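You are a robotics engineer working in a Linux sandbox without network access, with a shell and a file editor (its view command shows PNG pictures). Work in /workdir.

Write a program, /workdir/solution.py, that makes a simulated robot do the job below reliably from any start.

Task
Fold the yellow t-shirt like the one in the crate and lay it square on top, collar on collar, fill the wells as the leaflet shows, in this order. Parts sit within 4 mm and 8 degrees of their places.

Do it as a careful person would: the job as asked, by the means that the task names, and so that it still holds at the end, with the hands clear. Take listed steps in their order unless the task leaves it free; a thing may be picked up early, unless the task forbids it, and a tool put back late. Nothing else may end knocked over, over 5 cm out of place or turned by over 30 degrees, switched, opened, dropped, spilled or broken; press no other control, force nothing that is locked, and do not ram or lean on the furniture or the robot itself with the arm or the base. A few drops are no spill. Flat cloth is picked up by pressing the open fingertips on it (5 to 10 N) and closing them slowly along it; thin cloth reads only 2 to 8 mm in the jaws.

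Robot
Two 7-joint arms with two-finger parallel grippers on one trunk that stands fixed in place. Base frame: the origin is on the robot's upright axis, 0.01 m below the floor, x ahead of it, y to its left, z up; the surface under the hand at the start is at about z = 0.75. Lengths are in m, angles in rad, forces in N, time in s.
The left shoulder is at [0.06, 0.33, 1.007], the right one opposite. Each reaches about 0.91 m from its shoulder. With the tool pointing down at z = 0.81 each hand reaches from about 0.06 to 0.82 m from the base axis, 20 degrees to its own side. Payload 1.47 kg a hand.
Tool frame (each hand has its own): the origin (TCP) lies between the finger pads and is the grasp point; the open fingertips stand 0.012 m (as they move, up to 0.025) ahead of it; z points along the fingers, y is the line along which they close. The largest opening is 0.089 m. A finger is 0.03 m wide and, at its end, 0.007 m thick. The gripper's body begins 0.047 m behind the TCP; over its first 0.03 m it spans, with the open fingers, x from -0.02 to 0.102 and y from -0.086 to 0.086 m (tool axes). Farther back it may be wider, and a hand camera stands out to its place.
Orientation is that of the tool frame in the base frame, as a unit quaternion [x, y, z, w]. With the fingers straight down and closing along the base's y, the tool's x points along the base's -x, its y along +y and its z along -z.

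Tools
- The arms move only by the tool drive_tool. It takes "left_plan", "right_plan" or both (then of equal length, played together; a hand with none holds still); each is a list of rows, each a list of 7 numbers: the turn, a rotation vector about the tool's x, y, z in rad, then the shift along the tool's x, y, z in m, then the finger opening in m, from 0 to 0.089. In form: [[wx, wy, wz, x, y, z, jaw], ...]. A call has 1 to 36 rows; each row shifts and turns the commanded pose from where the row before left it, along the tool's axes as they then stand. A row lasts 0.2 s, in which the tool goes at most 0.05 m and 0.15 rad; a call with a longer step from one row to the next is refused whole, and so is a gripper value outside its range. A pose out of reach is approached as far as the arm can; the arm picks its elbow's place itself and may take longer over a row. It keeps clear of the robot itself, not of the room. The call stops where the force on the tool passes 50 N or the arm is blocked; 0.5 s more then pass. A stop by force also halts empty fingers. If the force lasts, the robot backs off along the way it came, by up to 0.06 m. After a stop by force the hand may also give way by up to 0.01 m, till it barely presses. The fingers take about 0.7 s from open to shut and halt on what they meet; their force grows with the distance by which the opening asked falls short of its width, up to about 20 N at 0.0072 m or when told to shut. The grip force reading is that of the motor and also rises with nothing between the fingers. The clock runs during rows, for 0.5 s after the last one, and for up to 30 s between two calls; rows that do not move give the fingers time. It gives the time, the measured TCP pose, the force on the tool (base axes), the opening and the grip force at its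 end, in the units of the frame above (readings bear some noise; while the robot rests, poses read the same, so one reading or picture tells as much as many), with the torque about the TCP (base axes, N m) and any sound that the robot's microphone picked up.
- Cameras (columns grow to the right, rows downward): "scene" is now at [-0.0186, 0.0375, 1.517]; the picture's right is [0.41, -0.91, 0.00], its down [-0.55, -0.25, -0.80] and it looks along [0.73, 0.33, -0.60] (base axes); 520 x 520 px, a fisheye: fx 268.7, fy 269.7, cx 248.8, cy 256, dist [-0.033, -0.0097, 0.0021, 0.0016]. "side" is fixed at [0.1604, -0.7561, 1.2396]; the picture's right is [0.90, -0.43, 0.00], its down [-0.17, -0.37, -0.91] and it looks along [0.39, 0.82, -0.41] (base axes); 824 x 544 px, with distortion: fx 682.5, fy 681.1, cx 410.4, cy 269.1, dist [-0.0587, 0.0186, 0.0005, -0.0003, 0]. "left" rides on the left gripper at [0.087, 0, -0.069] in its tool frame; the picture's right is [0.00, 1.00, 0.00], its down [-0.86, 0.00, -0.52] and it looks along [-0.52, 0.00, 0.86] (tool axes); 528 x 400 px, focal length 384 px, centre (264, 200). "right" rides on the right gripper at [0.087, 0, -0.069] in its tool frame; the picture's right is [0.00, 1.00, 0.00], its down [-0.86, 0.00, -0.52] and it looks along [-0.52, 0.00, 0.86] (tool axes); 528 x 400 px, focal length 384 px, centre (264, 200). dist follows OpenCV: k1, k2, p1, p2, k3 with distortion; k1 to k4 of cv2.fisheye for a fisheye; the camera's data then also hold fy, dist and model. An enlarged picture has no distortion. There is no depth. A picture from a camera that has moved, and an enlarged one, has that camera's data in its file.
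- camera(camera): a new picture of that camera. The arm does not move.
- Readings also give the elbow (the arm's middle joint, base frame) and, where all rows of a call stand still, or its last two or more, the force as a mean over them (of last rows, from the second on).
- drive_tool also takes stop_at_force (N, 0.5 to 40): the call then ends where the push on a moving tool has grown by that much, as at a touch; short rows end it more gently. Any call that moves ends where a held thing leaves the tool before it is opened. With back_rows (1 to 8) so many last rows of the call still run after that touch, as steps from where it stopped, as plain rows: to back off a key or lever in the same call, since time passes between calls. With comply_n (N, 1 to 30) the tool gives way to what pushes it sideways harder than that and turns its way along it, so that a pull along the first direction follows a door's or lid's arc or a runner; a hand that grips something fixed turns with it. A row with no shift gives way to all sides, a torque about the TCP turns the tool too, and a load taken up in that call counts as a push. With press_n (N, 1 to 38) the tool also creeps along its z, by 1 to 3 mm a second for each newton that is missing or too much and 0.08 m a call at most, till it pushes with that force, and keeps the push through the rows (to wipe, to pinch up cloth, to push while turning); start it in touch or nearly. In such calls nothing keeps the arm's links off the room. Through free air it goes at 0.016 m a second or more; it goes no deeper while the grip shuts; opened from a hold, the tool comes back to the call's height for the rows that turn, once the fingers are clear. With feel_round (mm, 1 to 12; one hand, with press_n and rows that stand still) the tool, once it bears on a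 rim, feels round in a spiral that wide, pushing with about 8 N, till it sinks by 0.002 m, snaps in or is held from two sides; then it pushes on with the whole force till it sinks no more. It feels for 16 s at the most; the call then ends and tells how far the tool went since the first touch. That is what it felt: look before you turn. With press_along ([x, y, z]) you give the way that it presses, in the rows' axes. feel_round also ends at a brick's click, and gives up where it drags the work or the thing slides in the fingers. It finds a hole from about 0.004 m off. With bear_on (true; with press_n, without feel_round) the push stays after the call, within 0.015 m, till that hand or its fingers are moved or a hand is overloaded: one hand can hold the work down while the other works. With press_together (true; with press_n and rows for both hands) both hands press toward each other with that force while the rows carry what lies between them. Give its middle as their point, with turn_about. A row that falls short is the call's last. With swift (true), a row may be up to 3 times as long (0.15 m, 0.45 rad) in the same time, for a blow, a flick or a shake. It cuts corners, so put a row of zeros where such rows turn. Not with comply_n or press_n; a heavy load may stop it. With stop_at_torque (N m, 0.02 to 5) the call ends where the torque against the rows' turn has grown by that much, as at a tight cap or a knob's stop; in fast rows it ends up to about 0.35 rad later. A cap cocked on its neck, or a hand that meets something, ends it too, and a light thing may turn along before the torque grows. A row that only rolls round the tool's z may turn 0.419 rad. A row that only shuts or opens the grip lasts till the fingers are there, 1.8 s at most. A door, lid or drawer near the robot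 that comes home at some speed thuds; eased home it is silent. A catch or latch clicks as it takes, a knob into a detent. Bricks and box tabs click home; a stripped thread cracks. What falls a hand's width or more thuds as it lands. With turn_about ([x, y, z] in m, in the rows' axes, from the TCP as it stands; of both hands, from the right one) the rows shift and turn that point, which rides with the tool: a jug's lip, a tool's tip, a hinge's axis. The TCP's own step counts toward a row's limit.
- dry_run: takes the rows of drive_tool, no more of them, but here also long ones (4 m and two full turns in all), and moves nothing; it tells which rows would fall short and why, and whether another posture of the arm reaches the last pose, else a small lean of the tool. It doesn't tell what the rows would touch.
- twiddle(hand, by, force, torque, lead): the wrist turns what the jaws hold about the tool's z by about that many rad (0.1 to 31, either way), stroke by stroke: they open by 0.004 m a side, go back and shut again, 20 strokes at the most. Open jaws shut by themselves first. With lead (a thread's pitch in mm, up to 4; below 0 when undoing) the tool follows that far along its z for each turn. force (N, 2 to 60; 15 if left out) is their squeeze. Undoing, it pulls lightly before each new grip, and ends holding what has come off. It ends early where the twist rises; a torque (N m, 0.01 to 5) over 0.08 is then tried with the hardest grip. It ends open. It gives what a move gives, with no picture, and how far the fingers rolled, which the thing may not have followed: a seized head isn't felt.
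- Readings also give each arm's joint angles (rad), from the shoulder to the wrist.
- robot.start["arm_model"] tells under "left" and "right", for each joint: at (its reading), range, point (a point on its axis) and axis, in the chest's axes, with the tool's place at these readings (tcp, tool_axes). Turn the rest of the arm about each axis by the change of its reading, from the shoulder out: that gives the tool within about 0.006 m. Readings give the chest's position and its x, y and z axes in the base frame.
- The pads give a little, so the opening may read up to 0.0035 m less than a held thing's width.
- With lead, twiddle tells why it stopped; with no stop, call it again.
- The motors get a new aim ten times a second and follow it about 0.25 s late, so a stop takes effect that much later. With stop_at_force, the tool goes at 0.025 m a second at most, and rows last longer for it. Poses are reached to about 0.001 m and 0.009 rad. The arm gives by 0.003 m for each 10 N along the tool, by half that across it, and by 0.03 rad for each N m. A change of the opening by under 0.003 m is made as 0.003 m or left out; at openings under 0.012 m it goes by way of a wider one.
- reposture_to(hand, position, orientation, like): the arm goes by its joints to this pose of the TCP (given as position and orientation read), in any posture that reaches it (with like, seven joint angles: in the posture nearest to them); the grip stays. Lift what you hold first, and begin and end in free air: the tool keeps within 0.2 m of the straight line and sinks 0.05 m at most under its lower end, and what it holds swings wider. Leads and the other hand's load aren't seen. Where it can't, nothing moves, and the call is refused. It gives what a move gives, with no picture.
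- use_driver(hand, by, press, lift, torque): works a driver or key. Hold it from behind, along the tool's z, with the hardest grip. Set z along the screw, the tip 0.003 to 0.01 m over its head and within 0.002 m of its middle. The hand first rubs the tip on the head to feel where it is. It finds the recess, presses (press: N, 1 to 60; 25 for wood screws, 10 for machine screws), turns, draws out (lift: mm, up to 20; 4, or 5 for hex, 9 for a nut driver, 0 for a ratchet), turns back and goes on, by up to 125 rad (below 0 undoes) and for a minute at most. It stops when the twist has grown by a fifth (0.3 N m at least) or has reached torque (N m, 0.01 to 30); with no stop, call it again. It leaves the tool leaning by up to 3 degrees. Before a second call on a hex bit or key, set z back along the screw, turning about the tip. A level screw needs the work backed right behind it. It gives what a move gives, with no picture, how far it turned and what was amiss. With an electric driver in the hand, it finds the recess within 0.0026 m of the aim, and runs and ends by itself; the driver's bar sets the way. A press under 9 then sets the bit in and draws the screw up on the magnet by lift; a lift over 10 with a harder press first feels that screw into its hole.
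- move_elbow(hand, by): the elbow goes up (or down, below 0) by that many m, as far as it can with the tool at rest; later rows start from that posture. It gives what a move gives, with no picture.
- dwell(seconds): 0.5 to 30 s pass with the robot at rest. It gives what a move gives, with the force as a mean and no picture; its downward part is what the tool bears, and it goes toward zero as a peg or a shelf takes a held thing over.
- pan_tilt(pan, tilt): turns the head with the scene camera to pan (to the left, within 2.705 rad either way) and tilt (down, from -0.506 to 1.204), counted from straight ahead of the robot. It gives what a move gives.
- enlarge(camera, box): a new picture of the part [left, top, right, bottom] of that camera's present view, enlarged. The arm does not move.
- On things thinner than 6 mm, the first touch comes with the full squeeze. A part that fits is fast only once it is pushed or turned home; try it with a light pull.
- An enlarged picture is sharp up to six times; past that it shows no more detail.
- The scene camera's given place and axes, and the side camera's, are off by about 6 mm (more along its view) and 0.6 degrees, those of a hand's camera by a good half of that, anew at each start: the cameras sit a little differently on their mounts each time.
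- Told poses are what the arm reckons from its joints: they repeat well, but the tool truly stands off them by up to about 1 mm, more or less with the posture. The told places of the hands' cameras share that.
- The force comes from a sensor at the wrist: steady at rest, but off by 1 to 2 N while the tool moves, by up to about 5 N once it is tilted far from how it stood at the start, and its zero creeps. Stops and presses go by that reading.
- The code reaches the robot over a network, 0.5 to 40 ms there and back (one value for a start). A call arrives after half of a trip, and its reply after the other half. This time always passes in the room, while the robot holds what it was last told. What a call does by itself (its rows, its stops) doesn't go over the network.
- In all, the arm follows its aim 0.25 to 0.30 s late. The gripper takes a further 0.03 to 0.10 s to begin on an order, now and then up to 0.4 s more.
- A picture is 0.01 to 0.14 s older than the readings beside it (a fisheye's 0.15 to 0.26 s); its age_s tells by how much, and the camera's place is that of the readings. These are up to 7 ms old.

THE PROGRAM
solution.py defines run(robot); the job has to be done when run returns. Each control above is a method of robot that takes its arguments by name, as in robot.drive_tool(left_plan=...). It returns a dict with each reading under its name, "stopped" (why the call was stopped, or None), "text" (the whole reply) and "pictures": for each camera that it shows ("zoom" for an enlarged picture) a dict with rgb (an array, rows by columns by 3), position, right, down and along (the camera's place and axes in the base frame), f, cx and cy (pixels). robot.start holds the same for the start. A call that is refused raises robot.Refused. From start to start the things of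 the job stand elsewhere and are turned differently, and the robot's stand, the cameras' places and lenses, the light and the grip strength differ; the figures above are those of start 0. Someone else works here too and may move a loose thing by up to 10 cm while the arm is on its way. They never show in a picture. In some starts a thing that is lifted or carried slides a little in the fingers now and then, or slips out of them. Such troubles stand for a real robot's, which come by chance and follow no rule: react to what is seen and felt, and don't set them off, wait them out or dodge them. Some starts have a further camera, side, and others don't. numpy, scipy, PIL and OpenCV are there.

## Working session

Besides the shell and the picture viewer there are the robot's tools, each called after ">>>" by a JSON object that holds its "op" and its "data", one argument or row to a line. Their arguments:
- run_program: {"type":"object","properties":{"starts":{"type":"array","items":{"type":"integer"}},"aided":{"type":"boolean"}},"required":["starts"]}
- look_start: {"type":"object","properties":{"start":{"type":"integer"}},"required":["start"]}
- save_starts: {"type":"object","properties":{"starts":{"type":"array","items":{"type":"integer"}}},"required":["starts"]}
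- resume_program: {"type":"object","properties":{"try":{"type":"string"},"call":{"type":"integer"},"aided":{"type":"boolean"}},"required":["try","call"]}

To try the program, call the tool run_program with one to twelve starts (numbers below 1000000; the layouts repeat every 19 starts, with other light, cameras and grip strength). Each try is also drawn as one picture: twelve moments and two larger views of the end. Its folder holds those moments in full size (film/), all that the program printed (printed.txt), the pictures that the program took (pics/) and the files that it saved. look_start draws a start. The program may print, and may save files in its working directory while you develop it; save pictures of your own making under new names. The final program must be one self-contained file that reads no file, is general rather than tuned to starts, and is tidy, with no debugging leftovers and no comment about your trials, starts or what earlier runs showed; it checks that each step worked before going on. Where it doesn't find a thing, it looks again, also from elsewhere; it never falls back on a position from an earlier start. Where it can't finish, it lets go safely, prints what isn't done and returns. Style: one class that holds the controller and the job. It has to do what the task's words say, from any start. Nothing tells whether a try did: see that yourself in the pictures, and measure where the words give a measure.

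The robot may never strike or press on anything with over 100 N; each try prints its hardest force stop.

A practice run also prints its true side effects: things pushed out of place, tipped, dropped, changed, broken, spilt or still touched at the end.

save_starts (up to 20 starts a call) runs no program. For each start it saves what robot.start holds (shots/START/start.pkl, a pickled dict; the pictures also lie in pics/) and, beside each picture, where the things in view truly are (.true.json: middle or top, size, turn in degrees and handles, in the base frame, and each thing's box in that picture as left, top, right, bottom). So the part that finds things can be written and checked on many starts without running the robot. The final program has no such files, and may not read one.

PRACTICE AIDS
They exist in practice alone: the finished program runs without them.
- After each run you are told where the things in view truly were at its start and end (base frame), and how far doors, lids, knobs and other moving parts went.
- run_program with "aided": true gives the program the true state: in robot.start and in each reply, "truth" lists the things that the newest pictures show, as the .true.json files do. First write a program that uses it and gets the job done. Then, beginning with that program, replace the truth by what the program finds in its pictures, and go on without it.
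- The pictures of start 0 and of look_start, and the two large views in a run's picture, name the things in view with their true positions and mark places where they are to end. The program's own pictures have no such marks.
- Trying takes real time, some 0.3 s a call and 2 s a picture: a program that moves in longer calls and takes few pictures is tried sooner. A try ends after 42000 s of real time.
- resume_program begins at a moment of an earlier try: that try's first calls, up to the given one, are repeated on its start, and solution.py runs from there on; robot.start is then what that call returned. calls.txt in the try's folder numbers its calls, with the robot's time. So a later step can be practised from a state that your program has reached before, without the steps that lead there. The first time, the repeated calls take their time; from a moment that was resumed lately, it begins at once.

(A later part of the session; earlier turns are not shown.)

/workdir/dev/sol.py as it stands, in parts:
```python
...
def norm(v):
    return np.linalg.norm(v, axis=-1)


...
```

View /workdir/tmp/a.png

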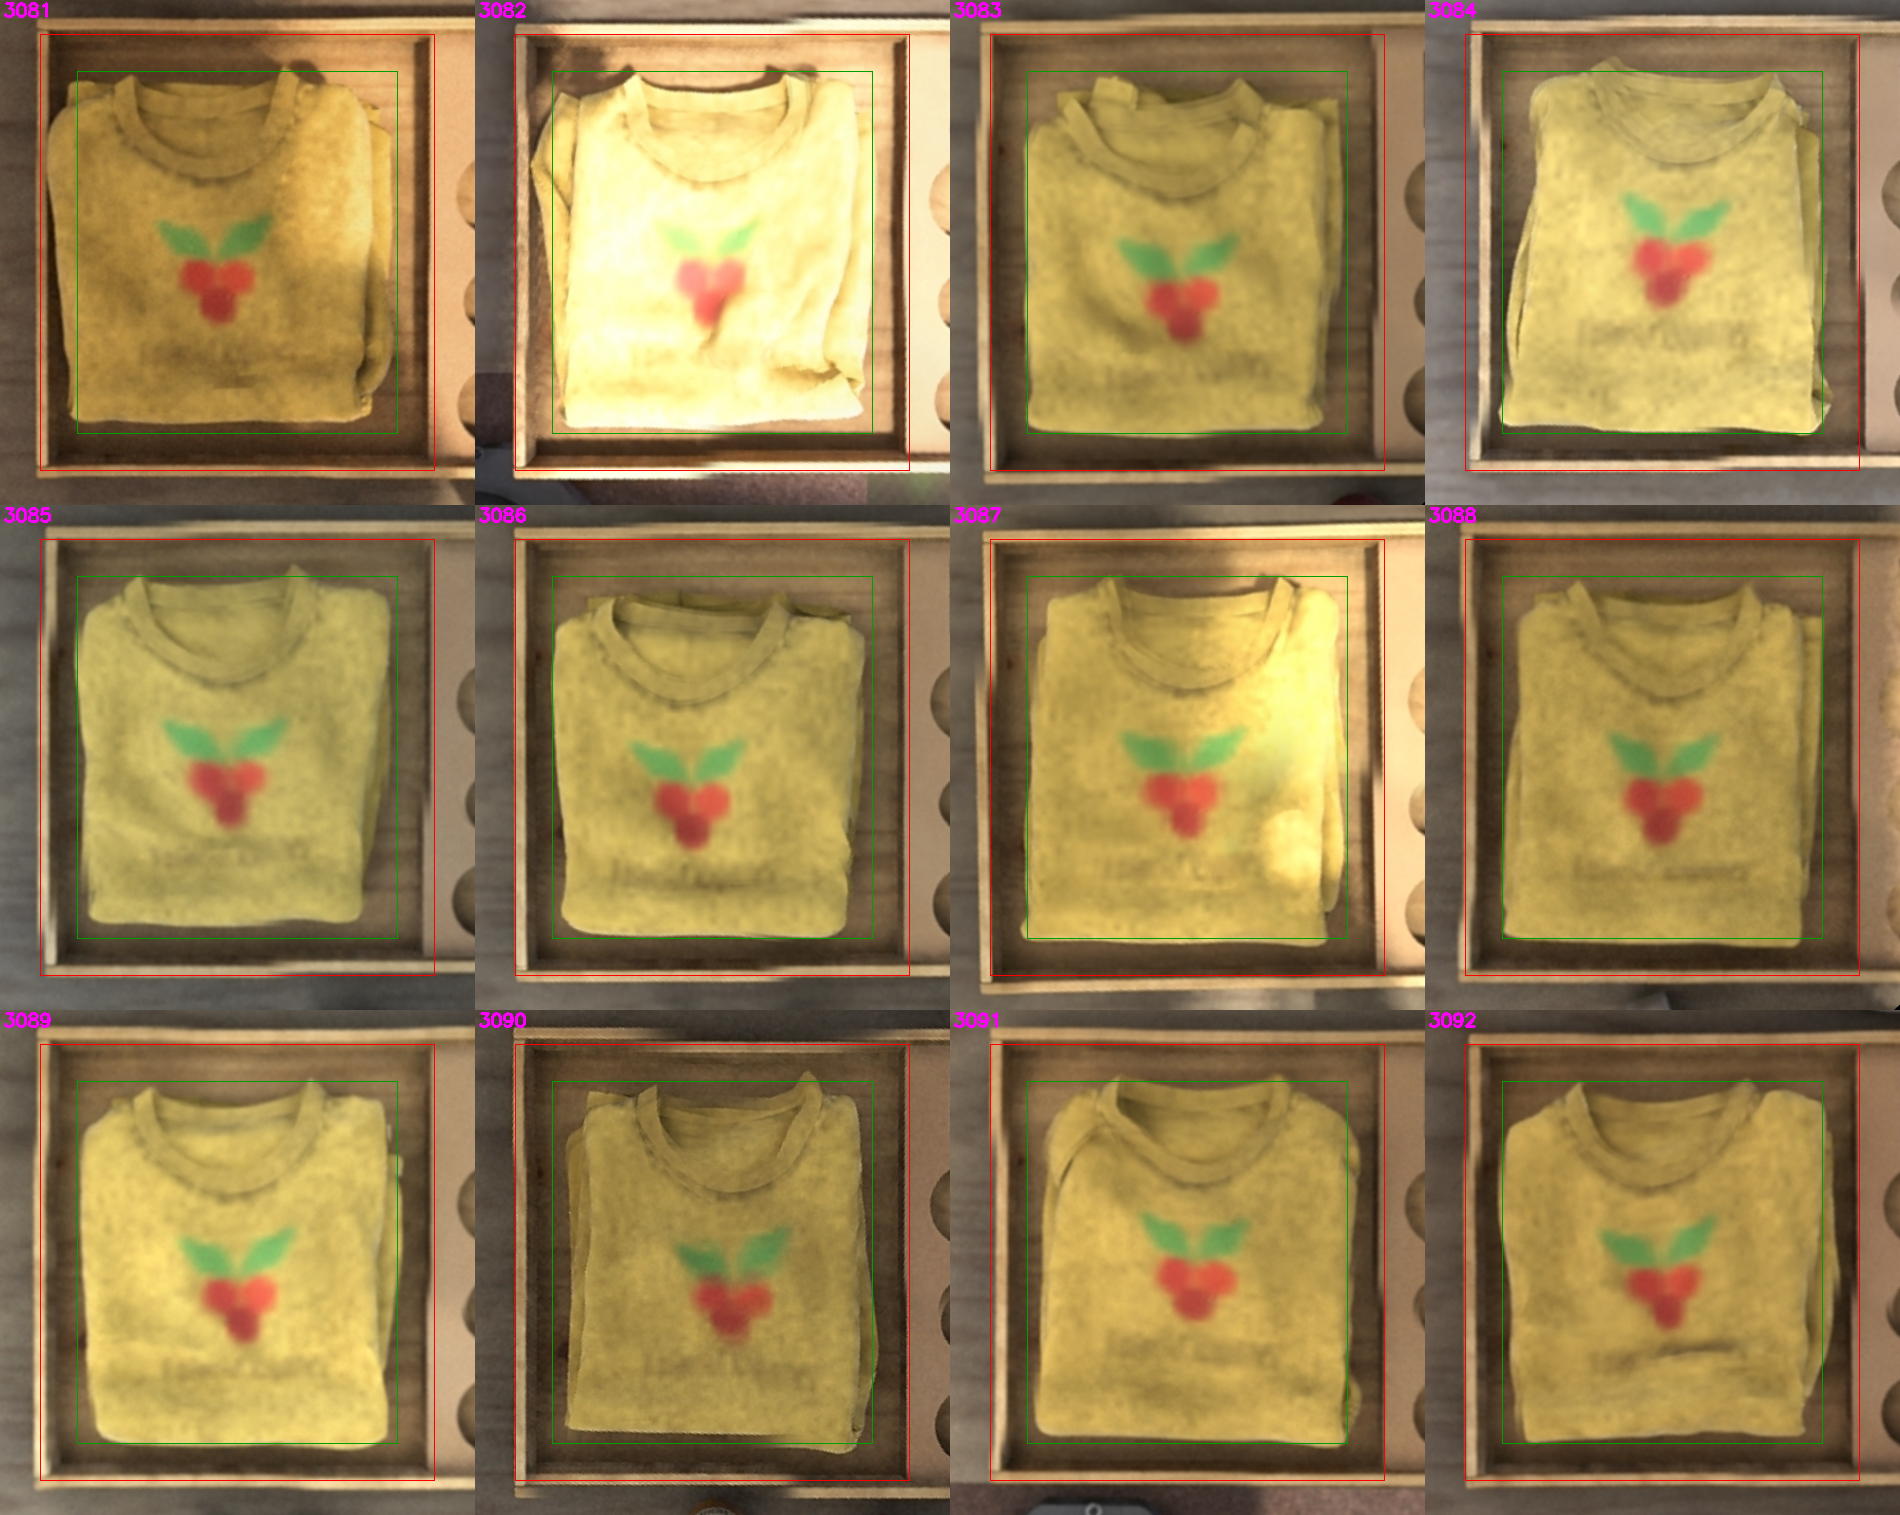

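```bash
cd /workdir && cmp solution.py tmp/clean067.py && echo same && ls runs/067_start3081/film && python - <<'E'
import cv2,glob
for f in sorted(glob.glob('/workdir/runs/067_start3081/film/*'))+['/workdir/runs/067_start3081/film.png']:
    im=cv2.imread(f); print(f.split('/')[-1], None if im is None else im.shape)
E
cat dev/end.py | head -30; head -20 dev/drops.py
```

```text
same
00_0s.png
01_38s.png
02_79s.png
03_119s.png
04_175s.png
05_241s.png
06_332s.png
07_459s.png
08_633s.png
09_743s.png
10_871s.png
11_1006s.png
00_0s.png (400, 640, 3)
01_38s.png (400, 640, 3)
02_79s.png (400, 640, 3)
03_119s.png (400, 640, 3)
04_175s.png (400, 640, 3)
05_241s.png (400, 640, 3)
06_332s.png (400, 640, 3)
07_459s.png (400, 640, 3)
08_633s.png (400, 640, 3)
09_743s.png (400, 640, 3)
10_871s.png (400, 640, 3)
11_1006s.png (400, 640, 3)
film.png (1000, 1280, 3)
import sys;sys.path.insert(0,'/workdir/dev')
from cm import *
ims=[];lab=[]
for d in sys.argv[1:]:
  for d in sorted(glob.glob(f'/workdir/runs/{d}')):
    for f in glob.glob(d+'/c00_hang.png'): ims.append(cv2.resize(cv2.imread(f)[...,::-1],(340,340)));lab.append('')
    for f in sorted(glob.glob(d+'/o*end.pkl')):
        b=load(f);c=0.001;XY=grid([-0.17,-0.17],[0.17,0.17],c)[::-1,::-1]
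        im=np.ascontiguousarray(b.sample(b.shots[0],b.shots[0]['rgb'],at(outward(b.pile(),XY),0.04)))
        cv2.rectangle(im,(170-108,170-122),(170+107,170+122),(0,0,255),1);ims.append(im);lab.append(d.split('/')[-1].replace('start',''))
show(ims,4,1,lab)
import sys;sys.path.insert(0,'/workdir/dev')
from cm import *
def drops(run='034'):
    for f in sorted(glob.glob(f'/workdir/runs/{run}_*/o*_drop.pkl')):
        b=load(f);t=[t for t in b.T if t['name']==b.name]
        if t: yield f.split('/')[-2][-4:],b,t[0]
def crop(b,s,c,im=None,r=0.075,n=150):
    u=b.project(s,c);k=s['f']*r/norm(b.camera(s)[0]-c)
    M=np.array([[n/2/k,0,n/2-u[0]*n/2/k],[0,n/2/k,n/2-u[1]*n/2/k]])
    return cv2.warpAffine(s['rgb'] if im is None else im,M,(n,n),flags=cv2.INTER_AREA)
if __name__=='__main__':
    ims=[];lab=[]
    for s,b,t in sorted(drops(),key=lambda d:d[1].name):
        ims+=[crop(b,b.shots[k],b.local(t['centre'])) for k in (0,3)];lab+=[s,t.get('tilt')]
    show(ims,10,1,lab)
```

View /workdir/runs/067_start3081/film.png

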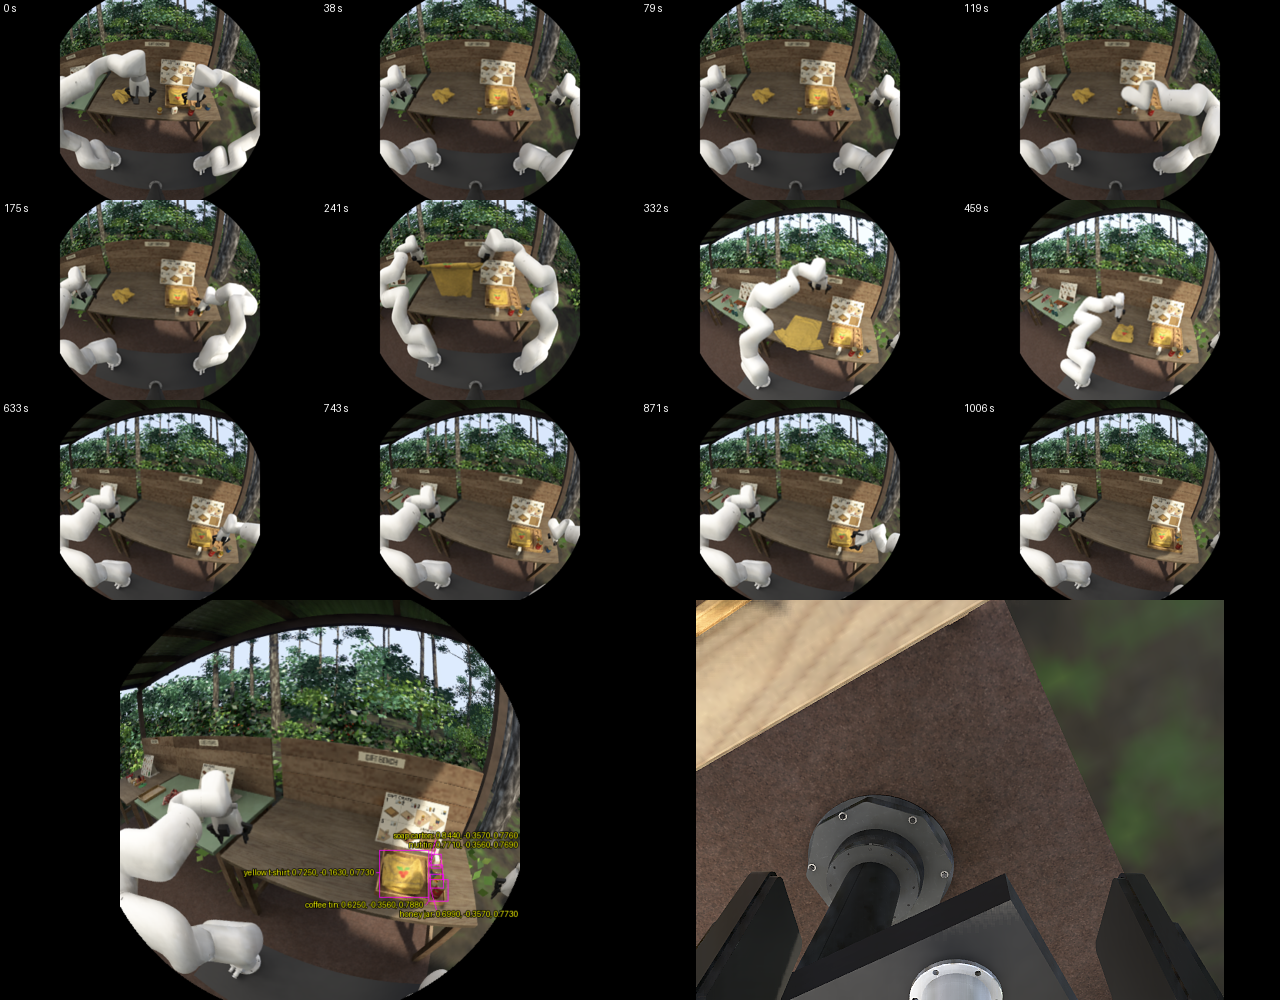

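```bash
cd /workdir && cat > tmp/q.py <<'E'
import cv2,glob,numpy as np
W=np.array([-0.1085,-0.036,0.0362,0.1093])
T={3081:([(.625,-.356,.788),(.699,-.357,.773),(.771,-.356,.769),(.844,-.357,.776)],(.78,.765,.761,.768),-180),
3082:([(.709,.132,.803),(.765,.178,.788),(.819,.224,.784),(.874,.27,.791)],(.795,.78,.776,.783),40),
3083:([(.616,-.413,.804),(.687,-.408,.789),(.759,-.403,.784),(.832,-.399,.791)],(.796,.781,.776,.783),3),
3084:([(.63,-.567,.805),(.702,-.567,.79),(.774,-.568,.785),(.847,-.569,.792)],(.797,.782,.777,.784),179),
3085:([(.617,-.345,.801),(.689,-.342,.786),(.76,-.339,.781),(.833,-.335,.788)],(.793,.778,.773,.78),-178),
3086:([(.594,-.33,.804),(.667,-.332,.789),(.739,-.333,.785),(.812,-.335,.792)],(.796,.781,.777,.784),179),
3087:([(.561,-.195,.794),(.632,-.199,.779),(.705,-.204,.774),(.778,-.208,.781)],(.786,.771,.766,.773),-4),
3088:([(.627,-.36,.788),(.698,-.357,.773),(.77,-.353,.769),(.842,-.35,.776)],(.78,.765,.761,.768),3),
3089:([(.588,-.357,.797),(.659,-.361,.782),(.731,-.366,.778),(.805,-.37,.785)],(.789,.774,.77,.777),-3),
3090:([(.641,-.288,.796),(.713,-.288,.781),(.785,-.287,.776),(.859,-.287,.783)],(.788,.773,.768,.775),0),
3091:([(.641,-.404,.799),(.712,-.411,.784),(.784,-.418,.779),(.857,-.426,.786)],(.791,.776,.771,.778),-6),
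3092:([(.598,-.323,.797),(.67,-.326,.782),(.741,-.329,.777),(.815,-.332,.784)],(.789,.774,.769,.776),-2)}
ims=[]
for s,(P,z,a) in T.items():
    P=np.array(P);w=W-W.mean();q=P[:,:2]-P[:,:2].mean(0);d=w@q;d/=np.linalg.norm(d)
    print(s,'off pattern mm %.1f'%(1000*np.linalg.norm(q-w[:,None]*d,axis=1).max()),'raised',np.round(1000*(P[:,2]-z)),'soap deg %.1f'%((a-np.degrees(np.arctan2(d[1],d[0]))+90)%180-90))
    f=max(glob.glob(f'runs/067_start{s}/pics/*t.png'),key=lambda f:int(f.split('/')[-1].split('_')[0]))
    im=cv2.resize(cv2.imread(f),(330,250),interpolation=cv2.INTER_AREA);cv2.putText(im,str(s),(3,16),0,0.6,(255,0,255),2);ims.append(im)
cv2.imwrite('tmp/a.jpg',np.vstack([np.hstack(ims[i:i+4]) for i in (0,4,8)]))
E
python tmp/q.py; cat runs/067_*/printed.txt | cut -c1-90 | sort | uniq -c
```

```text
3081 off pattern mm 1.0 raised [8. 8. 8. 8.] soap deg 0.2
3082 off pattern mm 1.7 raised [8. 8. 8. 8.] soap deg 0.0
3083 off pattern mm 1.0 raised [8. 8. 8. 8.] soap deg -0.7
3084 off pattern mm 0.6 raised [8. 8. 8. 8.] soap deg -0.4
3085 off pattern mm 0.9 raised [8. 8. 8. 8.] soap deg -0.6
3086 off pattern mm 0.4 raised [8. 8. 8. 8.] soap deg 0.3
3087 off pattern mm 0.9 raised [8. 8. 8. 8.] soap deg -0.5
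3088 off pattern mm 1.4 raised [8. 8. 8. 8.] soap deg 0.3
3089 off pattern mm 0.8 raised [8. 8. 8. 8.] soap deg 0.5
3090 off pattern mm 0.5 raised [8. 8. 8. 8.] soap deg -0.3
3091 off pattern mm 0.7 raised [8. 8. 8. 8.] soap deg -0.2
3092 off pattern mm 0.9 raised [8. 8. 8. 8.] soap deg 0.4
     12 The crate is packed.
      1 Trying again: stopped in row 5 (right hand): the held thing left the tool; the commanded p
      1 Trying again: stopped in row 7 (right hand): the held thing left the tool; the commanded p
      1 Trying again: the fingers do not get round the coffee tin
      1 Trying again: the fingers do not get round the nut tin
      1 Trying again: the halves do not lie on each other
      1 Trying again: the honey jar is not in the fingers
      1 Trying again: the right arm falls short
      1 Trying again: the shirt does not come to lie flat
      3 Trying again: the soap carton does not go into its well
```

View /workdir/tmp/a.jpg

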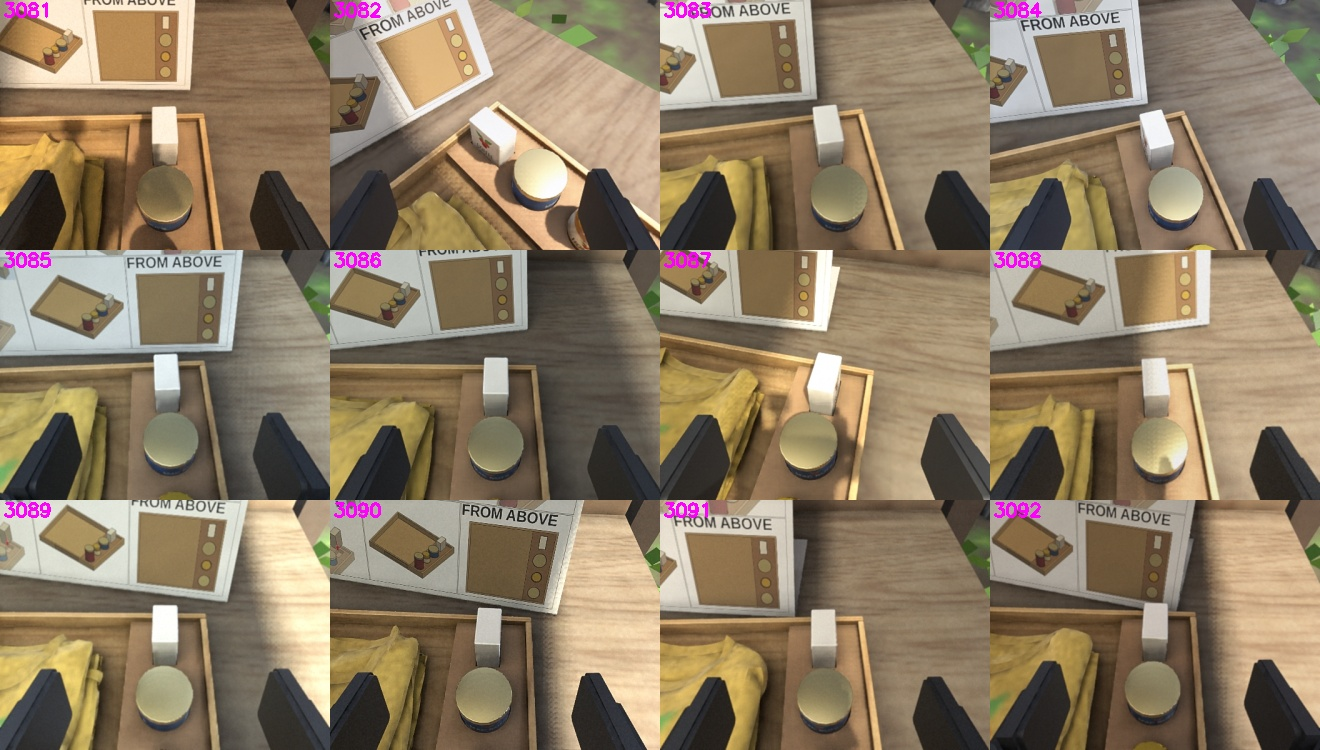

